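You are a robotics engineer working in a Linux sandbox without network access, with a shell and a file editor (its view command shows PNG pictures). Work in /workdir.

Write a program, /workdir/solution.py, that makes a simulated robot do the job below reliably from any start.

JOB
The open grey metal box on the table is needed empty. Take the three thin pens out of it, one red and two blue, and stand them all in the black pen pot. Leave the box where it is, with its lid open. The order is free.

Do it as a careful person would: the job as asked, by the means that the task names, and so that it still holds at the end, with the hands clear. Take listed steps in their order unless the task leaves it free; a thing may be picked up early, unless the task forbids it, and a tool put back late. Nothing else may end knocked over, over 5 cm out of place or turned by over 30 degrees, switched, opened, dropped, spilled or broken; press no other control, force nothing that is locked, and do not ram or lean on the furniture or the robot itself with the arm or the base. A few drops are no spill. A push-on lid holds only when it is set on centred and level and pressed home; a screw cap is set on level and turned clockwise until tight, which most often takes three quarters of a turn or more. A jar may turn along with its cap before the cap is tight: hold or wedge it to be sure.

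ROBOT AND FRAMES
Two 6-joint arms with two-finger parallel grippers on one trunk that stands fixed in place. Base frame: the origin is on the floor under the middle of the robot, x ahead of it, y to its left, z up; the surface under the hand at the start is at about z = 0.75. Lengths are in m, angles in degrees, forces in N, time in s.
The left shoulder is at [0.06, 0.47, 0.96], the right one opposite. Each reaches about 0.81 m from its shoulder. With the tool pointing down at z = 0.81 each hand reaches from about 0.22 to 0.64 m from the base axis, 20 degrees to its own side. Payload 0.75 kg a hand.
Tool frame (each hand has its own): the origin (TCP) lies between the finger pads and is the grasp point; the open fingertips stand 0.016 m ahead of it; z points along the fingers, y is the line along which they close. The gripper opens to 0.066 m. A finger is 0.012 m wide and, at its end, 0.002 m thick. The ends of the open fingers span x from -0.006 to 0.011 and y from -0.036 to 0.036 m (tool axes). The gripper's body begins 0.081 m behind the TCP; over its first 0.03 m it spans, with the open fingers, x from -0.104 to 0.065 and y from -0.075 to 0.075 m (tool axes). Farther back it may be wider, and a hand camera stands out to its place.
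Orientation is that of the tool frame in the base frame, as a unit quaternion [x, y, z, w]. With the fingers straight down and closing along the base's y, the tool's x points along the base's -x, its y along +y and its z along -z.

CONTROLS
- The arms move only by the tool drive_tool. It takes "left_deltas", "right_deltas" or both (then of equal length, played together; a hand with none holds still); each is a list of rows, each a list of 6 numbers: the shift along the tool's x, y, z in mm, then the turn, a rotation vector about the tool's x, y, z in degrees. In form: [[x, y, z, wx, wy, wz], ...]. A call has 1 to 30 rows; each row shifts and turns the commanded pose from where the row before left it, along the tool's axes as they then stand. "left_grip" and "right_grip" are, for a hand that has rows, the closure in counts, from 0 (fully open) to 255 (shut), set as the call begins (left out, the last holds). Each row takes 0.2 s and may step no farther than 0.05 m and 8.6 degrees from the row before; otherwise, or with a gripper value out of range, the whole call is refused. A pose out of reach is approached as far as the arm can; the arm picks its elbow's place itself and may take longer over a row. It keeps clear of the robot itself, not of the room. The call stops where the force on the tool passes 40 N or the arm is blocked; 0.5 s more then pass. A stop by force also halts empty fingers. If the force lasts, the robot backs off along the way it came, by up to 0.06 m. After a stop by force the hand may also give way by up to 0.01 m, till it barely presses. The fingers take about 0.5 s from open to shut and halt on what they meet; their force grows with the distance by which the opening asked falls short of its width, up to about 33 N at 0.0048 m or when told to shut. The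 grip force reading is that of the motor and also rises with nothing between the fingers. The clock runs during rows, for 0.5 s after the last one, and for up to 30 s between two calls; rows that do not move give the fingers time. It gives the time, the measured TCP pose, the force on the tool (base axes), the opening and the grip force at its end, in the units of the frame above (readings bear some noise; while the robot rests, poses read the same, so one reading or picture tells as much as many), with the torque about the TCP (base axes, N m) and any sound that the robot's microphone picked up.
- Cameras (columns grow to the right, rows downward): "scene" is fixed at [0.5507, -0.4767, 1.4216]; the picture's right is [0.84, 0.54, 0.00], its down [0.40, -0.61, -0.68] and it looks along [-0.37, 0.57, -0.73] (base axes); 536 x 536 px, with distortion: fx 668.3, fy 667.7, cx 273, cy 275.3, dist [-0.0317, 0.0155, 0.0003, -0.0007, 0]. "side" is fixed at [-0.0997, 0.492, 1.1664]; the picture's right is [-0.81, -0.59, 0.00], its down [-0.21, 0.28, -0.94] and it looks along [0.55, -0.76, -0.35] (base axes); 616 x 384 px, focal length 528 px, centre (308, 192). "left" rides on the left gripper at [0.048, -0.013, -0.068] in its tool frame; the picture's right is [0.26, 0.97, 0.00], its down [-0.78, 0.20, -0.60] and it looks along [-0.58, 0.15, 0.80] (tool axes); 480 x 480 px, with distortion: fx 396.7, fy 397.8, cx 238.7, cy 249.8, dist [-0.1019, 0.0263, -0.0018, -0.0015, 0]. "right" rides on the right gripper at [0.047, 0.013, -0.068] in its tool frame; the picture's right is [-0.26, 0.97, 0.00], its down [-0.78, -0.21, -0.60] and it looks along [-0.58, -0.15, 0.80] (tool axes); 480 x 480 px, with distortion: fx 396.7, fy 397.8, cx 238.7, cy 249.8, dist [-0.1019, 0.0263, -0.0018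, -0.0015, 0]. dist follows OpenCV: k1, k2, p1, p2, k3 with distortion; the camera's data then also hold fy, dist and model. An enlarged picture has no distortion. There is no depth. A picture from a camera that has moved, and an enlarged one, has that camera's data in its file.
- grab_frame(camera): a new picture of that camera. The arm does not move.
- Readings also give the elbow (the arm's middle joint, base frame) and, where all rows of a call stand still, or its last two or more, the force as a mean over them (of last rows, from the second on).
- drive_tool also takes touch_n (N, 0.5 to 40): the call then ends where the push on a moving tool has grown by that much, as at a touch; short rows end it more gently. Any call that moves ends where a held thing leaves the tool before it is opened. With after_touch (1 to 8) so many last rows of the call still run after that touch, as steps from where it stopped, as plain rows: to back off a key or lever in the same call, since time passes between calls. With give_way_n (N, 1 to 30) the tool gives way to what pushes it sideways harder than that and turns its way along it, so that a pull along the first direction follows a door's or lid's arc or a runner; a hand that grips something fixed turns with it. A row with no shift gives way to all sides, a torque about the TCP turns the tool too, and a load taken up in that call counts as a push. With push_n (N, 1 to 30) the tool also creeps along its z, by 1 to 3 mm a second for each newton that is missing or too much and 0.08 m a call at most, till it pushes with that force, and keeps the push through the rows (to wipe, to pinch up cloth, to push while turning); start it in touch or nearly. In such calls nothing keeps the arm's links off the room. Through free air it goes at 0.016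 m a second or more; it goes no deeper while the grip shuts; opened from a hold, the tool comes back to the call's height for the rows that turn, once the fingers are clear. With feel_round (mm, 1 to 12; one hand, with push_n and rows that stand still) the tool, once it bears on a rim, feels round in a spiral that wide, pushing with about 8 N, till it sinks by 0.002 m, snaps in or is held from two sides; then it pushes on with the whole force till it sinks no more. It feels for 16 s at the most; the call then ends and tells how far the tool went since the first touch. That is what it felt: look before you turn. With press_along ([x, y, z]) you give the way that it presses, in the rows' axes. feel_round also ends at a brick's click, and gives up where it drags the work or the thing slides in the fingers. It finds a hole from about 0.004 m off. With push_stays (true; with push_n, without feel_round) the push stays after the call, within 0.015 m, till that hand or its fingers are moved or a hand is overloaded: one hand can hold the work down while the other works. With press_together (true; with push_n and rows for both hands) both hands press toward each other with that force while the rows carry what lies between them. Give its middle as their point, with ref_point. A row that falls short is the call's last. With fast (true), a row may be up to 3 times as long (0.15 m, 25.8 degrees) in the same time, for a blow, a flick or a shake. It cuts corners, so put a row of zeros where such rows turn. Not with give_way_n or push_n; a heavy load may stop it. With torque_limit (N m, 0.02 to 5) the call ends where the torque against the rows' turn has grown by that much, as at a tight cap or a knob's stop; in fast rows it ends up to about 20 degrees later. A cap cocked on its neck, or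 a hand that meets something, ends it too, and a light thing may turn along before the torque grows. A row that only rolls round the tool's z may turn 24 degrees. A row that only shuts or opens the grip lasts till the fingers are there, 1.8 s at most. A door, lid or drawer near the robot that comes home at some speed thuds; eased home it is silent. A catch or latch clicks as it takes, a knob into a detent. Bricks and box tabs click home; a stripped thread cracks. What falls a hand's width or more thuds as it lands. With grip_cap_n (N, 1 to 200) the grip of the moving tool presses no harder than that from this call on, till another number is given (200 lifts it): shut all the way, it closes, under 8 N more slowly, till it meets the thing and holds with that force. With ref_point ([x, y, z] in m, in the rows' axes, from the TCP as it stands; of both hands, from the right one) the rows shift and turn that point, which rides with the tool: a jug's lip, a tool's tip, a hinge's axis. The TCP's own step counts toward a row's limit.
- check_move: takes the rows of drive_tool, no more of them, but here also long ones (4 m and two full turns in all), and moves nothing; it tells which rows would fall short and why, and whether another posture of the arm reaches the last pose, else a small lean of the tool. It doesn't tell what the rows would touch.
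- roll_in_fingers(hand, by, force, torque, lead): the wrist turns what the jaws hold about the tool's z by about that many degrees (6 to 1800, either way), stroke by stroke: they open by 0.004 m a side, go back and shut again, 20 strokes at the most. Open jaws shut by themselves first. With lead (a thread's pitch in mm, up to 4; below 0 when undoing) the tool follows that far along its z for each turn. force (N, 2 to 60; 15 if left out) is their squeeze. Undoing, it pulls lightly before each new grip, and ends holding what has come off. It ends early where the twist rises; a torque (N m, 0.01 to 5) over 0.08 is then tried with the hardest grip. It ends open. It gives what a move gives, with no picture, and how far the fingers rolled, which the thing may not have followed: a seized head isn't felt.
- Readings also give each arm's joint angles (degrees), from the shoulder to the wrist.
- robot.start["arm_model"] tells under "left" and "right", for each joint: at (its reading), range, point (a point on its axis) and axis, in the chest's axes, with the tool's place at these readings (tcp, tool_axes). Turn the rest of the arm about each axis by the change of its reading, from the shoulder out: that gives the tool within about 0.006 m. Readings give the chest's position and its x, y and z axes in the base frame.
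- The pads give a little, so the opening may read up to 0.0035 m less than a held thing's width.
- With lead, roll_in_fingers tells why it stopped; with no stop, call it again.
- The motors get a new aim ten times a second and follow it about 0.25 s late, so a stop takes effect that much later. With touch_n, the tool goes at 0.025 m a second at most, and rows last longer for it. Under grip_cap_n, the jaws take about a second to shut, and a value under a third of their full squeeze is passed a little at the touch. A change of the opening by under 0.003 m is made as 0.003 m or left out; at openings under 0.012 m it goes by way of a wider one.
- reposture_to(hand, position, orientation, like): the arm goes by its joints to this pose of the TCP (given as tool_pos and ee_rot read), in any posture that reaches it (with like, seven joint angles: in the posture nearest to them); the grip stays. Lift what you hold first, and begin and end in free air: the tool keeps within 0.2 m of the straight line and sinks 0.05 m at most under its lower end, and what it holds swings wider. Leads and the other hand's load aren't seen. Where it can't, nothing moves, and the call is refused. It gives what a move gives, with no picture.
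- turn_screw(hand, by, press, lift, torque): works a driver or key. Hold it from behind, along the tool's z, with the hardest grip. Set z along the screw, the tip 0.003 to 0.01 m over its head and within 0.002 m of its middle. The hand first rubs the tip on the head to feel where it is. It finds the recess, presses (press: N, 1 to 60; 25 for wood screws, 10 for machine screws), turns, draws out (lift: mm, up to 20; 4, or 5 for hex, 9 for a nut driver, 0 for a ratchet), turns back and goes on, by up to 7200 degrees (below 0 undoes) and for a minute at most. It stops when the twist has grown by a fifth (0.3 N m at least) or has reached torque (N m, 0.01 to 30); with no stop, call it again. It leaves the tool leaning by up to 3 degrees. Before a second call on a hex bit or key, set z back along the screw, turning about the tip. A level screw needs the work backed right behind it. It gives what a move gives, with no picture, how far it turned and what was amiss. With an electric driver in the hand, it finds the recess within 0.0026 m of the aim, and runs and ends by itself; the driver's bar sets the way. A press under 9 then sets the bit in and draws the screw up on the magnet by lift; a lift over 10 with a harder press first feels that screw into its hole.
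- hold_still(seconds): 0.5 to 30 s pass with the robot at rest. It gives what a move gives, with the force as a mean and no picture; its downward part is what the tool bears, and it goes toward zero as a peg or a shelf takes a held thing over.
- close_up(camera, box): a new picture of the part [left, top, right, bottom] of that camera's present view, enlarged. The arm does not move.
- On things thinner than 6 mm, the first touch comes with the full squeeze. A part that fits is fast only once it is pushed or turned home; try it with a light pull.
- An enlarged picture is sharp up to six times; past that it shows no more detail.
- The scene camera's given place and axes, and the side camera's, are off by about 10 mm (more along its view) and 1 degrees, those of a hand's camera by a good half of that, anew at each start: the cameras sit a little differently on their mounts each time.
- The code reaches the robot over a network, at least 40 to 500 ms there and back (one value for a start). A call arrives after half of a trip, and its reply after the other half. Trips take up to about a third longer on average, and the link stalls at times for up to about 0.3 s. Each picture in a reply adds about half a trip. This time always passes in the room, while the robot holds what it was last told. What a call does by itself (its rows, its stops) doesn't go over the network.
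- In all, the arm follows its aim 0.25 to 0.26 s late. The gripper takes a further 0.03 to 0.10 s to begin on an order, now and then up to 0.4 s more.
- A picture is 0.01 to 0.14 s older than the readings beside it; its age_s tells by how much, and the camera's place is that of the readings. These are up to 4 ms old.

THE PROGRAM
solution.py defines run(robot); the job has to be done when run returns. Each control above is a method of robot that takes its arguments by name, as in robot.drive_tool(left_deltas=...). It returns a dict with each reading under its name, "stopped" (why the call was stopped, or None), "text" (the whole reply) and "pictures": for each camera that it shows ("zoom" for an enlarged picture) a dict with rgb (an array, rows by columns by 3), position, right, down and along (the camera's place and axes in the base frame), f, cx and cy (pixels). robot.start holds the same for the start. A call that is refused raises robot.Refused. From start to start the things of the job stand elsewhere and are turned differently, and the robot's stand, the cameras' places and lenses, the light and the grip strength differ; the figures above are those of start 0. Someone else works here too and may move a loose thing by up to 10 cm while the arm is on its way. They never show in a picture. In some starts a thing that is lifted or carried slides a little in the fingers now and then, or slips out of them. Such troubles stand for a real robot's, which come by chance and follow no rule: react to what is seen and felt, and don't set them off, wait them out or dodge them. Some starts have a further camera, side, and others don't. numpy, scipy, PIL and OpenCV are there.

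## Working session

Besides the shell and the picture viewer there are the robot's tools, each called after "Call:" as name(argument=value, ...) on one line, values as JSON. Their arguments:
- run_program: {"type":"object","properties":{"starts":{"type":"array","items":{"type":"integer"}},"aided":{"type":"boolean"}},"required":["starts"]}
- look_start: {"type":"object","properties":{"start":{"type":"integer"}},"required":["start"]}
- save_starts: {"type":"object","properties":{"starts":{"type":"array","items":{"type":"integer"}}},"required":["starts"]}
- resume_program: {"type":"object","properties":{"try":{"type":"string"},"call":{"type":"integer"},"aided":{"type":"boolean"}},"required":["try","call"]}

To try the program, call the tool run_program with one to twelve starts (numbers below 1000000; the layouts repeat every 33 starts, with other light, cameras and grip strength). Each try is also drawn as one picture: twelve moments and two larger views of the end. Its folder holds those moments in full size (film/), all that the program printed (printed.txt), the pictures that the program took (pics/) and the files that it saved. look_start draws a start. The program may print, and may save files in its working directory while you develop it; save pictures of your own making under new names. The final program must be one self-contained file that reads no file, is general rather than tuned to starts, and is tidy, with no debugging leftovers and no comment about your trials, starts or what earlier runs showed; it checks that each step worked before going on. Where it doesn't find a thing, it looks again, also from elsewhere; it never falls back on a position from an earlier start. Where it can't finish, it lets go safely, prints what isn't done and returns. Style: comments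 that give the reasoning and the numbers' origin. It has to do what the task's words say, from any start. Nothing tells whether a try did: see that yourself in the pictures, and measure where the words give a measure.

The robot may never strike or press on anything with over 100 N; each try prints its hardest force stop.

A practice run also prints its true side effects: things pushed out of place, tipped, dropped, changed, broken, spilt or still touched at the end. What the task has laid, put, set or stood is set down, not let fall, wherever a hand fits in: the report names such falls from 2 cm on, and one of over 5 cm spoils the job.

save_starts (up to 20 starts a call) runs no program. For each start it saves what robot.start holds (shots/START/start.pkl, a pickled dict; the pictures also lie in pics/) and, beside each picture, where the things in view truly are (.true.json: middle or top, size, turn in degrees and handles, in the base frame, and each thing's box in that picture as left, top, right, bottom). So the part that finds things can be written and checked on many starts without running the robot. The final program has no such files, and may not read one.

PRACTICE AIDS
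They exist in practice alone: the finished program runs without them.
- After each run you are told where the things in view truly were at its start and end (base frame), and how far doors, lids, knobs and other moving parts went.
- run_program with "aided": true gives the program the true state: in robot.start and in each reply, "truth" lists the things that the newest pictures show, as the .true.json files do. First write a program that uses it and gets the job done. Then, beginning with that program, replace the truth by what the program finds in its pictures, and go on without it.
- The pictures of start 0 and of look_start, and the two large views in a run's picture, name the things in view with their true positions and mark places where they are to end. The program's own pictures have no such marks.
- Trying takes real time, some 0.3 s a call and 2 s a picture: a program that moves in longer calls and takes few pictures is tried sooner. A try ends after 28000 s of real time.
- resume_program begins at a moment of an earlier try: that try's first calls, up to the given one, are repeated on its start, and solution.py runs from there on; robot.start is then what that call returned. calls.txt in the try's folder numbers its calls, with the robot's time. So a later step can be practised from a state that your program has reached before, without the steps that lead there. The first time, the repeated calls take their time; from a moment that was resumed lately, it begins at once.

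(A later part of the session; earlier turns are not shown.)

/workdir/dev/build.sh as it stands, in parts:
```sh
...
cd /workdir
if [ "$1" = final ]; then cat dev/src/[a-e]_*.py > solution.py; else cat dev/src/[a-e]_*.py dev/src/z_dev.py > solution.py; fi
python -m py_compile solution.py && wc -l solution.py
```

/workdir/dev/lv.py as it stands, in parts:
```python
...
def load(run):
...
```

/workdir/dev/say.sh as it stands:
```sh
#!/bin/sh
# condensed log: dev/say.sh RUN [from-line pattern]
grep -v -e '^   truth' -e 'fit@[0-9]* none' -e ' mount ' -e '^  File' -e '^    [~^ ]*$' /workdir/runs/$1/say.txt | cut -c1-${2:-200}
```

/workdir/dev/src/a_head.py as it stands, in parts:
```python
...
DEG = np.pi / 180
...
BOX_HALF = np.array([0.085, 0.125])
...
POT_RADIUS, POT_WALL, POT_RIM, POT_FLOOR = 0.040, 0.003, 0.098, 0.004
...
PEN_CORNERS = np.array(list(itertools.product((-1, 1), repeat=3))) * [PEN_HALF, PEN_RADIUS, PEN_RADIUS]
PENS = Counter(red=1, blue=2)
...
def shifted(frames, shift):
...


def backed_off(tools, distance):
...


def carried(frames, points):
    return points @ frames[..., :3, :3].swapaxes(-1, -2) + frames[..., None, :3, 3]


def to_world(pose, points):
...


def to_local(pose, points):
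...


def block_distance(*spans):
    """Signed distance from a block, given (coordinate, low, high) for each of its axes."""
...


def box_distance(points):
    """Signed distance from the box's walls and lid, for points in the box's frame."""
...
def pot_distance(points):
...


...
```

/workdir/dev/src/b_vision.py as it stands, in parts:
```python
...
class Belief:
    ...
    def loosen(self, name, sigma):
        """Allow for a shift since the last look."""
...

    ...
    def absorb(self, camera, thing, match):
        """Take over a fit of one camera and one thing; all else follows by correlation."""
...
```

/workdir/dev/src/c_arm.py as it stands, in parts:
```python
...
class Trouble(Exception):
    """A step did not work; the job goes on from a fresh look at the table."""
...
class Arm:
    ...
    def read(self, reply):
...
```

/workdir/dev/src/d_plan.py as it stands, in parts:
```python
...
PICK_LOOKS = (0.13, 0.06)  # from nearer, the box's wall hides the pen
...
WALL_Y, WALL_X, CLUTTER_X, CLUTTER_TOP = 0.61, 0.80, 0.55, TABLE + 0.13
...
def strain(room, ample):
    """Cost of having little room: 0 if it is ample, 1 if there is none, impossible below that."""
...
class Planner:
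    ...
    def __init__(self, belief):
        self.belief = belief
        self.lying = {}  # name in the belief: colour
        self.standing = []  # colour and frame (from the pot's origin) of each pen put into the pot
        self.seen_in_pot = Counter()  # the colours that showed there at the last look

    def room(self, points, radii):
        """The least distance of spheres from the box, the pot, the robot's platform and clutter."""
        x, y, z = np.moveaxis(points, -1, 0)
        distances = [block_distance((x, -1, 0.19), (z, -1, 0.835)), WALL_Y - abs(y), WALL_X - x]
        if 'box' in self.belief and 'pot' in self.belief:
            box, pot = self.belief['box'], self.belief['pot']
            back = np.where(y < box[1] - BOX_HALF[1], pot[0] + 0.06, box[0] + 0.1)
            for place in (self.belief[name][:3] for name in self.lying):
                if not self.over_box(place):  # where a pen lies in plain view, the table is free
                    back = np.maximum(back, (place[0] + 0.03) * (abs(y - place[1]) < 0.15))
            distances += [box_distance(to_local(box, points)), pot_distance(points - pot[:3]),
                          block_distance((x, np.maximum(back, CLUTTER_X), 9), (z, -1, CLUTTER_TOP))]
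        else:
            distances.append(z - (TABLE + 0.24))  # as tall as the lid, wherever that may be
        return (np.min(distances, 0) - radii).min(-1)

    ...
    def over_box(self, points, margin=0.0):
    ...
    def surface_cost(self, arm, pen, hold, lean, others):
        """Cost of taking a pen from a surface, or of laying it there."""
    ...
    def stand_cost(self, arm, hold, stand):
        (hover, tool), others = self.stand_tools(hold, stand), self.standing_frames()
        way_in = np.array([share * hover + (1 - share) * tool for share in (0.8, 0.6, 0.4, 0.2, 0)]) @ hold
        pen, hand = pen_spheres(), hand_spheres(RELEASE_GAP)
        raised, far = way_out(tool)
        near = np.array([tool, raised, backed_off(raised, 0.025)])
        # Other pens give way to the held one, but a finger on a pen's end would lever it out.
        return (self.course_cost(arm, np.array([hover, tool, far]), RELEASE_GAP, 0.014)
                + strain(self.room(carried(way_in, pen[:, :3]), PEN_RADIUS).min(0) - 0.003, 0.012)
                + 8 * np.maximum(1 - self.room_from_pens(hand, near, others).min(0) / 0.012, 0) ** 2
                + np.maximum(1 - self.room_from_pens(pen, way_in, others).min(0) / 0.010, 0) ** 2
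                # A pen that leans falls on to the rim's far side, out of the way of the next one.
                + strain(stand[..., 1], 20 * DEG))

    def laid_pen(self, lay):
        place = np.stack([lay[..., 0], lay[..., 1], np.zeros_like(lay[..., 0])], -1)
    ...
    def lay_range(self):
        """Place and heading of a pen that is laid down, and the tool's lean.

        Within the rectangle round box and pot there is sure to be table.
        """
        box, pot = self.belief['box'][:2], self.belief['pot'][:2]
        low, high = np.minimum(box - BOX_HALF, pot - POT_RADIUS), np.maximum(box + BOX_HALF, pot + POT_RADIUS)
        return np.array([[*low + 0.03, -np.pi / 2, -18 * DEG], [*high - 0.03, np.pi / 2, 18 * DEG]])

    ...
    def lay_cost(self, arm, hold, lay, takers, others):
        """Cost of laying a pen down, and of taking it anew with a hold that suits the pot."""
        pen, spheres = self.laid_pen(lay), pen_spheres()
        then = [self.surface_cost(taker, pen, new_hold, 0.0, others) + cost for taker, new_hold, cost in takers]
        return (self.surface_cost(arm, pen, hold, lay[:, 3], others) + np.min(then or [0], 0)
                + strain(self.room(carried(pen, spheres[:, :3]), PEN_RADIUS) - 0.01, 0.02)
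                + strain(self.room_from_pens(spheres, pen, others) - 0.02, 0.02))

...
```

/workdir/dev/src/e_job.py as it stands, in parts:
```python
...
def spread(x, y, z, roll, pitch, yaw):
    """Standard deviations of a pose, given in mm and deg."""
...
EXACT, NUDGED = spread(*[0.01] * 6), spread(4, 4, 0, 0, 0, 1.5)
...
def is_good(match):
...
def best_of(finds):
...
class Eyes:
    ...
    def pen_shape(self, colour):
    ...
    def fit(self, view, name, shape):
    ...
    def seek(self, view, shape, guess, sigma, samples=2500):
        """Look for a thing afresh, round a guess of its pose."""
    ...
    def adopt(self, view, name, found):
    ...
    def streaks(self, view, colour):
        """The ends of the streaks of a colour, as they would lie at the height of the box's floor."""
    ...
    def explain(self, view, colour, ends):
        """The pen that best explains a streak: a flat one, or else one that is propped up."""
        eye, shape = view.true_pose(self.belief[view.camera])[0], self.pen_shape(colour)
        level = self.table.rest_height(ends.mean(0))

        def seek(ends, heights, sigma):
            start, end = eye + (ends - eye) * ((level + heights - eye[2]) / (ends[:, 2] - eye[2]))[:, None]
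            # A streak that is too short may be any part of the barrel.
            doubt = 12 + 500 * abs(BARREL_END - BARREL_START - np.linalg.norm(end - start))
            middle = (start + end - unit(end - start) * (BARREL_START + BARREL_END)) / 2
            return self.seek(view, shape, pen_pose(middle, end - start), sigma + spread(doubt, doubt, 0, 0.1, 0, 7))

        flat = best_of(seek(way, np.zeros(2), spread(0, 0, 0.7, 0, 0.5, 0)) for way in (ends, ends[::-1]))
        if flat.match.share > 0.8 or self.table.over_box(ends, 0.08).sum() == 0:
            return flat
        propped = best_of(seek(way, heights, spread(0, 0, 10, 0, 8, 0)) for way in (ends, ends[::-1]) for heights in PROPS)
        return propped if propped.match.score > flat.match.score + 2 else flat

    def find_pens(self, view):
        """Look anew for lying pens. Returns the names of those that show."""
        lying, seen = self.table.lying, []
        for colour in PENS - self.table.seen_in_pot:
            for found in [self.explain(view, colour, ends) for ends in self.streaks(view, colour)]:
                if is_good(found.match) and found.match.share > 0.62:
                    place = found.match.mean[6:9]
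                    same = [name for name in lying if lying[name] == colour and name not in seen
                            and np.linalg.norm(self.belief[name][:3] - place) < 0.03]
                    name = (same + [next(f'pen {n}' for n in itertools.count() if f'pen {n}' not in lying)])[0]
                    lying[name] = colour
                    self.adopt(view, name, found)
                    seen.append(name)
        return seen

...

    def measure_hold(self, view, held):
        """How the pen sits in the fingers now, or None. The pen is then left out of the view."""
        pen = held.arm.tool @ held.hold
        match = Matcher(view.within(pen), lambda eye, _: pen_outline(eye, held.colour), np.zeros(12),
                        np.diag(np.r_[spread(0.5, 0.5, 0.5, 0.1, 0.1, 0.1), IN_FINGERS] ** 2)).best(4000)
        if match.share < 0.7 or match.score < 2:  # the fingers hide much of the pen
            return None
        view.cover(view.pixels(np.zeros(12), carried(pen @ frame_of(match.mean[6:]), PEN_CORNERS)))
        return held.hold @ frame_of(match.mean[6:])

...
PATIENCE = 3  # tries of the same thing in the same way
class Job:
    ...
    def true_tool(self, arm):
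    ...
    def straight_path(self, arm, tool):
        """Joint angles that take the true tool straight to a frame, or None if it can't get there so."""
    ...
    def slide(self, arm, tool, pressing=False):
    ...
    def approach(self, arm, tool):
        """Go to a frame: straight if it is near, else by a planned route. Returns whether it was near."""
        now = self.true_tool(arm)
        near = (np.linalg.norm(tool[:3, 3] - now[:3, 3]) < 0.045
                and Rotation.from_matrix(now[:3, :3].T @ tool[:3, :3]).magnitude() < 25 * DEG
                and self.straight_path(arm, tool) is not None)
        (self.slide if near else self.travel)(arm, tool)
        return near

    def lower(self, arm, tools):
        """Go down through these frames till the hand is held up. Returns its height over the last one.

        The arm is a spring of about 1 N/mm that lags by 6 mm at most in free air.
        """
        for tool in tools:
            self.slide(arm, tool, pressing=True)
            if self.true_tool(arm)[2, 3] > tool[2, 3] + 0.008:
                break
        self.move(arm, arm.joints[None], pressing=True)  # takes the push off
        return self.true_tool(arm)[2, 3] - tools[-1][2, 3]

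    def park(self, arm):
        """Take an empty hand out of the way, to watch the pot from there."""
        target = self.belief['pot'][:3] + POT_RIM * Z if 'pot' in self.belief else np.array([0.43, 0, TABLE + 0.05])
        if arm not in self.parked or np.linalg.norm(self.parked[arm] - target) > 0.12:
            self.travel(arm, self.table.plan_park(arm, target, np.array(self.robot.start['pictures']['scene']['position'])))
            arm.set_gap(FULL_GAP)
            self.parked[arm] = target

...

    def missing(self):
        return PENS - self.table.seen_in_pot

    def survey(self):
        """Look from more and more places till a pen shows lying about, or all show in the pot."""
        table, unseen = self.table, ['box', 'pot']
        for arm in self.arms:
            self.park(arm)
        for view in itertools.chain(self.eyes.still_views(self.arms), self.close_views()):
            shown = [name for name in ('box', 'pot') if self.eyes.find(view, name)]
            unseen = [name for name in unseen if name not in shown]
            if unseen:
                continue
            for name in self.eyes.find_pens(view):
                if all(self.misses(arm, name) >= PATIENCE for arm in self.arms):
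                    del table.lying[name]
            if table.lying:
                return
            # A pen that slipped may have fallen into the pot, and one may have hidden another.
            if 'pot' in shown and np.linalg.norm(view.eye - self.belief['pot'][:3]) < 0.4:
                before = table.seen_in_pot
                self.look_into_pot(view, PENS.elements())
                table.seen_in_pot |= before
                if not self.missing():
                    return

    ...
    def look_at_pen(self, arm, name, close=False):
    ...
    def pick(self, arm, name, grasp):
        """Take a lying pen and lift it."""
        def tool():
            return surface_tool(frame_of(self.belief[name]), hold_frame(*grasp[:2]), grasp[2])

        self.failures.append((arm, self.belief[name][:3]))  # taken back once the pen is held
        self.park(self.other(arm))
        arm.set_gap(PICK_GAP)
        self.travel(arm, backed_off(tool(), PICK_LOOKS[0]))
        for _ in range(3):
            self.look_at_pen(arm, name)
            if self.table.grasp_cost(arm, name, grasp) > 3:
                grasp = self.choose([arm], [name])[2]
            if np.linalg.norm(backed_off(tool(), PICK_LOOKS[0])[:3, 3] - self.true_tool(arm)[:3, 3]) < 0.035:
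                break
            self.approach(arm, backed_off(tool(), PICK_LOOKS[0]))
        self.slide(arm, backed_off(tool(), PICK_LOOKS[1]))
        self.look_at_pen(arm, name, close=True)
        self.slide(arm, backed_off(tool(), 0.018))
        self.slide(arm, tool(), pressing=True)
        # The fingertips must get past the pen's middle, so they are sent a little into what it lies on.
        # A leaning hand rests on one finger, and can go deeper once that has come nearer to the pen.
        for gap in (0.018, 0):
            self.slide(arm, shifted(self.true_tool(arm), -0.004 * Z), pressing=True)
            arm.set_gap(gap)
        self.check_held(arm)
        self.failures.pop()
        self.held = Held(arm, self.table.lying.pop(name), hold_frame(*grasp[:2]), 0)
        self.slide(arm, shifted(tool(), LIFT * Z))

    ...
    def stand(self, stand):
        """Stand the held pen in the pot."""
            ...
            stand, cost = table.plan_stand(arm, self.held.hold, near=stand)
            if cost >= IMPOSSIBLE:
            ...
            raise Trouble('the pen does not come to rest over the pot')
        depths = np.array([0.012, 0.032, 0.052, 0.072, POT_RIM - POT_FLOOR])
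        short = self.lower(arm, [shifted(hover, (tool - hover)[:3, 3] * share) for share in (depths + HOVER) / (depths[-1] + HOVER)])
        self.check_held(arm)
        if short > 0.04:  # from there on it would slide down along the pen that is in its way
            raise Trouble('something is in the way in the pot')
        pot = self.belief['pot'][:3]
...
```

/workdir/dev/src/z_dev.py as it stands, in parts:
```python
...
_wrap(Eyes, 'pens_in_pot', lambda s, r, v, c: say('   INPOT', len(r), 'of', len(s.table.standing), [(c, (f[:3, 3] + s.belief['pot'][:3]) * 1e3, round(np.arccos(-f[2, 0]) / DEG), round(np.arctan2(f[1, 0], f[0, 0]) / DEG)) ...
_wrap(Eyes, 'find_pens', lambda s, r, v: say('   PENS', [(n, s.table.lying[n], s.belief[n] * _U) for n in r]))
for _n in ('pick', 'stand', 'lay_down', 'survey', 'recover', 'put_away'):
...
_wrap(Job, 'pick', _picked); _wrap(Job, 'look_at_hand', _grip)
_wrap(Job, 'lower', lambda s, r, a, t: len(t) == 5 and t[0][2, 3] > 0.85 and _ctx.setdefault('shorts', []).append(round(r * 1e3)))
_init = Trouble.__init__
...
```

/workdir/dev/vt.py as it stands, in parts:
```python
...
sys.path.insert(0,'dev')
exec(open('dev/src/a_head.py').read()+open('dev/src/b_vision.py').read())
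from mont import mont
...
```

View /tmp/m.png

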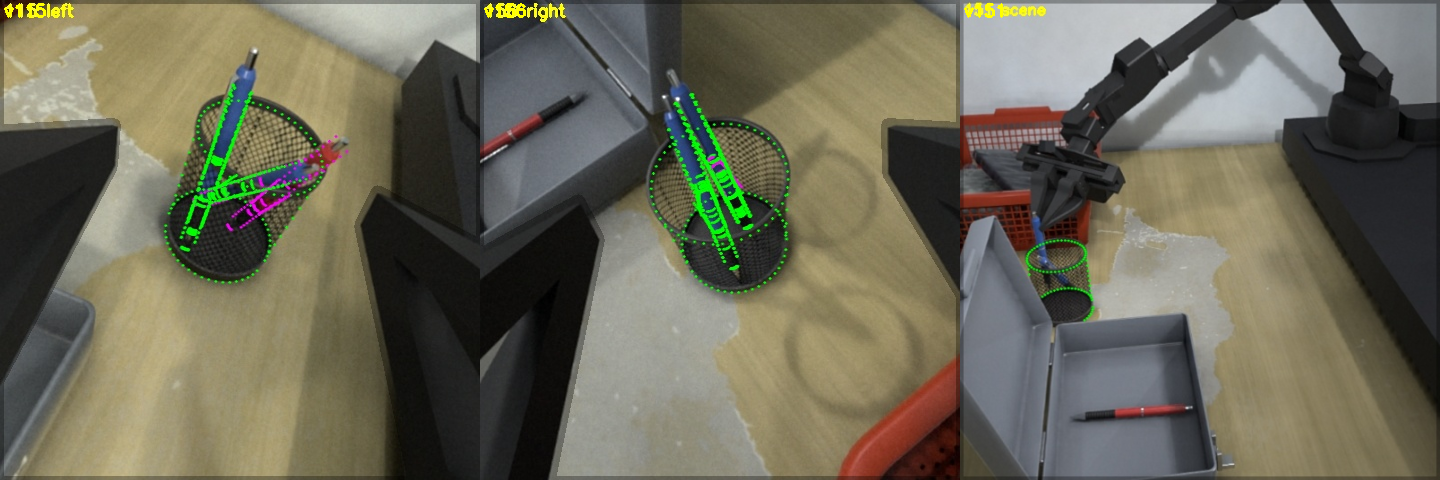

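```bash
cd /workdir; dev/say.sh 016_start32 260 | grep -e 'go@14[4-9]' -e 'go@150' | cut -c1-220; python - <<'E'
import pickle
log=pickle.load(open('/workdir/runs/016_start32/log.pkl','rb'))
print(log[149][1]); print(log[149][2]['text'][-520:])
E
```

```text
   go@144 right n2 p [ 620.5 -119.2 1013.6] err [ 4.2 -2.5  1.5] dq [-0.4  0.1 -0.2  0.5 -0.5 -0.7] q [ 23  37  60  46  46 116] lead [ 0.4  1.3 -2.1 -0.9  0.5  0.7] F [-17.6, -8.0, -3.2] gap 0.009
   go@145 right n5 p [ 612.8 -117.6  935. ] err [ -6.2   2.4 -10.1] dq [ 0.4  0.1  1.4  0.9 -0.3 -0.5] q [ 23  41  68  55  40 104] lead [ 0.4  1.4  0.1  0.  -0.  -0. ] F [4.5, 2.6, 5.5] gap 0.009
   go@146 right n1 p [ 619.4 -119.3  924.5] err [-0.4  1.8 -0.8] dq [ 0.1  0.2 -0.   0.5 -0.1 -0.1] q [ 23  42  68  58  39 101] lead [-0.1  1.4 -2.1  0.  -0.  -0. ] F [-16.3, -7.0, 2.8] gap 0.009
   go@147 right n2 p [ 615.9 -121.8  894.1] err [ -4.7   0.3 -11.2] dq [ 0.1  0.5  1.1  1.  -0.  -0.6] q [23 44 70 61 37 97] lead [-0.1  1.4  0.1  0.  -0.  -0. ] F [5.6, 1.5, 3.3] gap 0.009
   go@148 right n1 p [ 620.8 -120.8  886.1] err [-0.6  2.3  0.8] dq [ 0.2  0.   0.1  1.1 -0.2 -0.5] q [23 45 70 64 36 93] lead [-0.1  1.4 -2.1  0.  -0.  -0. ] F [-19.1, -7.7, 4.5] gap 0.009
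   go@149 right n2 p [ 623.6 -119.3  890.5] err [ 1.4  4.9 27.1] dq [ 0.3 -2.4  0.5  1.8 -0.4 -0.9] q [23 45 70 68 35 88] lead [-0.1  1.4  0.1  0.  -0.  -0. ] F [11.0, 4.7, 25.6] gap 0.009
   go@150 right n1 p [ 622.1 -118.9  891. ] err [-1.5  0.4  0.5] dq [ 0.1 -0.3  0.6  0.7 -0.2 -1.6] q [23 45 71 69 35 87] lead [-0.1  1.4  0.1  0.  -0.  -0. ] F [17.1, 7.1, 11.3] gap 0.009
{'right_deltas': [[-8.42512090345818, -0.6079445463820962, 6.605446372828754, 0.025679811873573263, 0.26823450574098584, 0.18746733590456796], [-13.14580178856293, -3.1211383077649986, 3.933858046260779, 0.433516312677473, -0.9452885356859199, 0.48401588673128365], [-13.104689727866559, -2.9795845569381627, 4.173491479914333, 0.433516312677473, -0.9452885356859199, 0.48401588673128365], [0, 0, 0, 0, 0, 0]]}
.3]
left_elbow: [-0.067, 0.4261, 1.235]
right_tool_pos: [0.6236, -0.1193, 0.8905]
right_ee_rot: [0.739, 0.477, 0.416, -0.232]
right_force: [11.0, 4.7, 25.6]
right_torque: [-3.99, 1.88, -0.63]
right_finger_gap: 0.009
right_finger_force: 17.0
right_joint angles: [22.7, 45.3, 0.0, 70.2, 68.0, 35.0, 88.3]
right_elbow: [0.295, -0.372, 1.1289]
right joints allow a turn about the tool's z of: [80.0, -260.0]
chest position: [-0.0006, 0.0, 0.9601]
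chest axes: [[1.0, 0.0, 0.0007], [0.0, 1.0, -0.0003], [-0.0007, 0.0003, 1.0]]
```

```bash
cd /workdir; python - <<'E'
import json,glob,numpy as np
seen=set()
for s in range(33):
    d={}
    for f in glob.glob(f'shots/{s}/pics/*.true.json'):
        t=json.load(open(f)); t=t if isinstance(t,list) else t.get('things',t)
        for x in t:
            if 'centre' in x: d[x['name']]=x
    b=d.get('red basket'); p=d.get('pen pot'); c=d.get('cash box')
    seen|=set(d)
    print(s, b and b['centre'][:2], 'pot',p and p['centre'][:2],'box',c and c['centre'][:2],end=' | ' if s%2==0 else '\n')
    if b: B=b
print();print(B,seen)
E
```

```text
0 None pot [0.377, -0.154] box [0.402, 0.05] | 1 None pot [0.475, -0.155] box [0.452, 0.07]
2 None pot [0.414, -0.094] box [0.502, 0.228] | 3 None pot [0.475, -0.045] box [0.577, 0.15]
4 [0.71, -0.41] pot [0.35, -0.262] box [0.452, 0.007] | 5 None pot [0.564, -0.097] box [0.498, 0.1]
6 None pot [0.471, -0.235] box [0.498, 0.05] | 7 None pot [0.484, -0.061] box [0.452, 0.175]
8 None pot [0.438, 0.037] box [0.502, 0.239] | 9 None pot [0.347, 0.004] box [0.452, 0.242]
10 None pot [0.365, -0.035] box [0.452, 0.168] | 11 None pot [0.418, -0.224] box [0.36, 0.05]
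12 None pot [0.545, -0.068] box [0.452, 0.246] | 13 None pot [0.377, -0.156] box [0.418, 0.15]
14 None pot [0.326, -0.249] box [0.452, -0.01] | 15 None pot [0.265, -0.068] box [0.387, 0.15]
16 [0.71, -0.46] pot [0.436, -0.344] box [0.452, -0.072] | 17 None pot [0.413, -0.136] box [0.429, 0.15]
18 None pot [0.38, -0.128] box [0.452, 0.231] | 19 None pot [0.31, -0.202] box [0.434, 0.05]
20 None pot [0.562, -0.218] box [0.502, -0.027] | 21 None pot [0.384, -0.318] box [0.371, 0.05]
22 None pot [0.375, -0.358] box [0.452, -0.036] | 23 None pot [0.401, 0.022] box [0.452, 0.291]
24 None pot [0.319, -0.183] box [0.407, 0.1] | 25 [0.71, -0.41] pot [0.402, -0.183] box [0.452, 0.017]
26 None pot [0.516, -0.194] box [0.521, 0.05] | 27 None pot [0.504, -0.142] box [0.455, 0.15]
28 None pot [0.364, -0.178] box [0.419, 0.05] | 29 [0.71, -0.41] pot [0.397, -0.35] box [0.452, 0.007]
30 None pot [0.429, -0.192] box [0.504, 0.05] | 31 None pot [0.404, -0.28] box [0.452, -0.079]
32 None pot [0.615, -0.123] box [0.533, 0.1] | 
{'name': 'red basket', 'centre': [0.71, -0.41, 0.81], 'size': [0.394, 0.314, 0.12], 'yaw': -90.0, 'tilt': 0, 'foot_top_z': [0.75, 0.87]} {'left drawer of the table', 'cash box', 'small flat parcel', 'pen', 'big parcel', 'tiny parcel', 'thin stick parcel', 'red basket', 'right drawer of the table', 'square parcel', 'cash box hook', 'pen pot', 'long flat parcel', 'cash box lid'}
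```

```bash
cd /workdir; python - <<'E'
def sub(f,a,b,n=1):
    s=open(f).read(); assert s.count(a)>=1,(f,a); open(f,'w').write(s.replace(a,b) if n==0 else s.replace(a,b,n))
def between(f,a,b,new):
    s=open(f).read(); i=s.index(a); j=s.index(b,i); open(f,'w').write(s[:i]+new+s[j:])
H,B,A,D,J,Z=['dev/src/'+n for n in ('a_head.py','b_vision.py','c_arm.py','d_plan.py','e_job.py','z_dev.py')]
between(D,"            box, pot = self.belief['box'], self.belief['pot']\n            back","        else:\n            distances.append(z","""            in_box, from_pot = to_local(self.belief['box'], points), points - self.belief['pot'][:3]
            # Where the box, the pot or a pen was seen, and just round it, there is no clutter.
            free = [block_distance((x, CLUTTER_X, 9), (z, -1, CLUTTER_TOP)),
                    (BOX_HALF + 0.03 - abs(in_box[..., :2])).min(-1), 0.08 - np.hypot(from_pot[..., 0], from_pot[..., 1])]
            free += [0.07 - np.hypot(x - self.belief[name][0], y - self.belief[name][1]) for name in self.lying]
            distances += [box_distance(in_box), pot_distance(from_pot), np.max(free, 0)]
""")
sub(D,"""        self.seen_in_pot = Counter()  # the colours that showed there at the last look
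""","""        self.seen_in_pot = Counter()  # the colours that showed there at the last look
        self.blocked = []  # bearings from which the hand did not get a pen down into the pot
""")
sub(D,"""                + strain(stand[..., 1], 20 * DEG))
""","""                + strain(stand[..., 1], 20 * DEG)
                + sum(3 * np.maximum(np.cos(stand[..., 0] - bearing), 0) ** 8 for bearing in self.blocked))
""")
sub(D,"""Place and heading of a pen that is laid down, and the tool's lean.
""","""Place and heading of a pen that is laid down, and the leans of the laying and the taking tool.
""")
sub(D,"-np.pi / 2, -18 * DEG], [*high - 0.03, np.pi / 2, 18 * DEG]])","-np.pi / 2, -18 * DEG, -15 * DEG],\n                         [*high - 0.03, np.pi / 2, 18 * DEG, 15 * DEG]])")
sub(D,"self.surface_cost(taker, pen, new_hold, 0.0, others)","self.surface_cost(taker, pen, new_hold, lay[:, 4], others)")

between(J,"    def lower(self, arm, tools):","    def park(",'''    def press(self, arm, tool, depth):
        """Aim at a frame's place, but just so far below the height that the hand has."""
        self.slide(arm, shifted(tool, (self.true_tool(arm)[2, 3] - tool[2, 3] - depth) * Z), pressing=True)

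    def lower(self, arm, tools):
        """Go down through these frames till the hand is held up. Returns its height over the last one.

        The arm is a spring of about 1 N/mm. It may lag by 9 mm in free air too, but then it follows on.
        """
        for tool in tools:
            self.slide(arm, tool, pressing=True)
            height = self.true_tool(arm)[2, 3]
            if height > tool[2, 3] + 0.008:
                self.slide(arm, shifted(tool, -0.005 * Z), pressing=True)
                if self.true_tool(arm)[2, 3] > height - 0.002:
                    self.press(arm, tool, 0.002)  # takes the push off
                    break
        return self.true_tool(arm)[2, 3] - tools[-1][2, 3]

''')
sub(J,"""            self.slide(arm, shifted(self.true_tool(arm), -0.004 * Z), pressing=True)
""","""            self.press(arm, tool(), 0.004)
""")
sub(J,"""        if short > 0.04:  # from there on it would slide down along the pen that is in its way
""","""        # The last try may leave the pen to slide the rest of the way, down along one that is under it.
        if short > (0.015 if self.held.tries < PATIENCE else 0.04):
            table.blocked.append(stand[0])
""")
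sub(J,"""        depths = np.array([0.012, 0.032, 0.052, 0.072, POT_RIM - POT_FLOOR])
""","""        depths = np.array([0.01, 0.028, 0.046, 0.062, 0.078, POT_RIM - POT_FLOOR])
""")
sub(Z,"len(t) == 5 and t[0][2, 3] > 0.85","t[0][2, 3] > 0.85")

sub(J,"""        flat = best_of(seek(way, np.zeros(2), spread(0, 0, 0.7, 0, 0.5, 0)) for way in (ends, ends[::-1]))
""","""        def crosses_wall(found):
            tips = to_world(found.match.mean[6:], PEN_CORNERS * X)
            return self.table.over_box(tips, -0.008).any() and not self.table.over_box(tips, 0.004).all()

        flat = max((seek(way, np.zeros(2), spread(0, 0, 0.7, 0, 0.5, 0)) for way in (ends, ends[::-1])),
                   key=lambda found: found.match.score - 8 * crosses_wall(found))
""")
between(J,"    def find_pens(self, view):","    def measure_hold",'''    def lying_pens(self, view, colour):
        finds = (self.explain(view, colour, ends) for ends in self.streaks(view, colour))
        return [found for found in finds if is_good(found.match) and found.match.share > 0.62]

    def find_pens(self, view):
        """Look anew for the pens that are not in the pot."""
        self.table.lying.clear()
        for colour in self.table.missing():
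            for number, found in enumerate(self.lying_pens(view, colour)):
                self.table.lying[f'{colour} {number}'] = colour
                self.adopt(view, f'{colour} {number}', found)

    def track_pen(self, view, name):
        """Whether a lying pen shows: where it was, or else near there."""
        def distance(place):
            return np.linalg.norm(place - self.belief[name][:3])

        lying = self.table.lying
        self.belief.loosen(name, NUDGED)
        match = self.fit(view, name, self.pen_shape(lying[name]))
        if is_good(match) and match.share > 0.8:
            self.belief.absorb(view.camera, name, match)
            return True
        finds = [found for found in self.lying_pens(view, lying[name]) if distance(found.match.mean[6:9]) < 0.13]
        if finds:
            self.adopt(view, name, min(finds, key=lambda found: distance(found.match.mean[6:9])))
            for twin in [each for each in lying if each != name and distance(self.belief[each][:3]) < 0.02]:
                del lying[twin]
        return bool(finds)

''')
sub(J,"""            for name in self.eyes.find_pens(view):
                if all(""","""            self.eyes.find_pens(view)
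            for name in list(table.lying):
                if all(""")
sub(J,"""    def missing(self):
        return PENS - self.table.seen_in_pot

""","")
sub(J,"self.missing()","self.table.missing()",0)
sub(D,"    def room(self, points, radii):","""    def missing(self):
        return PENS - self.seen_in_pot

    def room(self, points, radii):""")
sub(J,"""        self.look_at_pen(arm, name, close=True)
""","""        before = tool()
        self.look_at_pen(arm, name, close=True)
        if not are_near(before, tool(), 0.025, 15 * DEG):
            raise Trouble('the pen is not where it was')
""")
sub(J,"""            if np.linalg.norm(backed_off(tool(), PICK_LOOKS[0])[:3, 3] - self.true_tool(arm)[:3, 3]) < 0.035:
""","""            if are_near(backed_off(tool(), PICK_LOOKS[0]), self.true_tool(arm), 0.035, 20 * DEG):
""")
sub(J,"""        now = self.true_tool(arm)
        near = (np.linalg.norm(tool[:3, 3] - now[:3, 3]) < 0.045
                and Rotation.from_matrix(now[:3, :3].T @ tool[:3, :3]).magnitude() < 25 * DEG
                and self.straight_path(arm, tool) is not None)
""","""        near = are_near(self.true_tool(arm), tool, 0.045, 25 * DEG) and self.straight_path(arm, tool) is not None
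""")
sub(H,"def carried(","""def are_near(one, other, distance, angle):
    between = np.linalg.inv(one) @ other
    return np.linalg.norm(between[:3, 3]) < distance and Rotation.from_matrix(between[:3, :3]).magnitude() < angle


def carried(""")
sub(Z,"for n in r]))","for n in s.table.lying]))")
E
dev/build.sh; cat dev/t7.py
```

```text
1581 solution.py
exec(open('/workdir/dev/lv.py').read())
import vt
for s in map(int,sys.argv[1:]):
    d,b,p=vt.start(s);job=Job(Replay([(0,0,d)]));B=job.belief;P=job.planner
    B.start('box',b,EXACT);B.start('pot',p,EXACT)
    for arm in job.arms: arm.eye=np.array([.048,-.013*np.sign(arm.shoulder[1]),-.068])
    for k,y in enumerate((-.05,0,.05)): B.start(f'p{k}',b+[0,y,.009,0,0,0],EXACT);P.lying[f'p{k}']='blue'
    t=time.time();out=''
    for n in P.lying:
        g,c,arm=min([(*P.plan_pick(a,n),a) for a in job.arms],key=lambda x:x[1])
        if c<100:
            st,c2=P.plan_stand(arm,hold_frame(*g[:2]));out+=f' | {arm.side[0]} {c:.1f} g{g[0]/DEG:.0f},{g[1]*1e3:.0f} s{(st[0]/DEG+180)%360-180:.0f},{st[1]/DEG:.0f},{st[2]/DEG:.0f}'
        else:
            T=P.takers(job.arms);g,c,arm=min([(*P.plan_pick(a,n,T),a) for a in job.arms],key=lambda x:x[1]);out+=f' | RELAY {arm.side[0]} {c:.1f}'
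    print(s,b[:2]*1e3,p[:2]*1e3,out,f'{time.time()-t:.0f}s')
```

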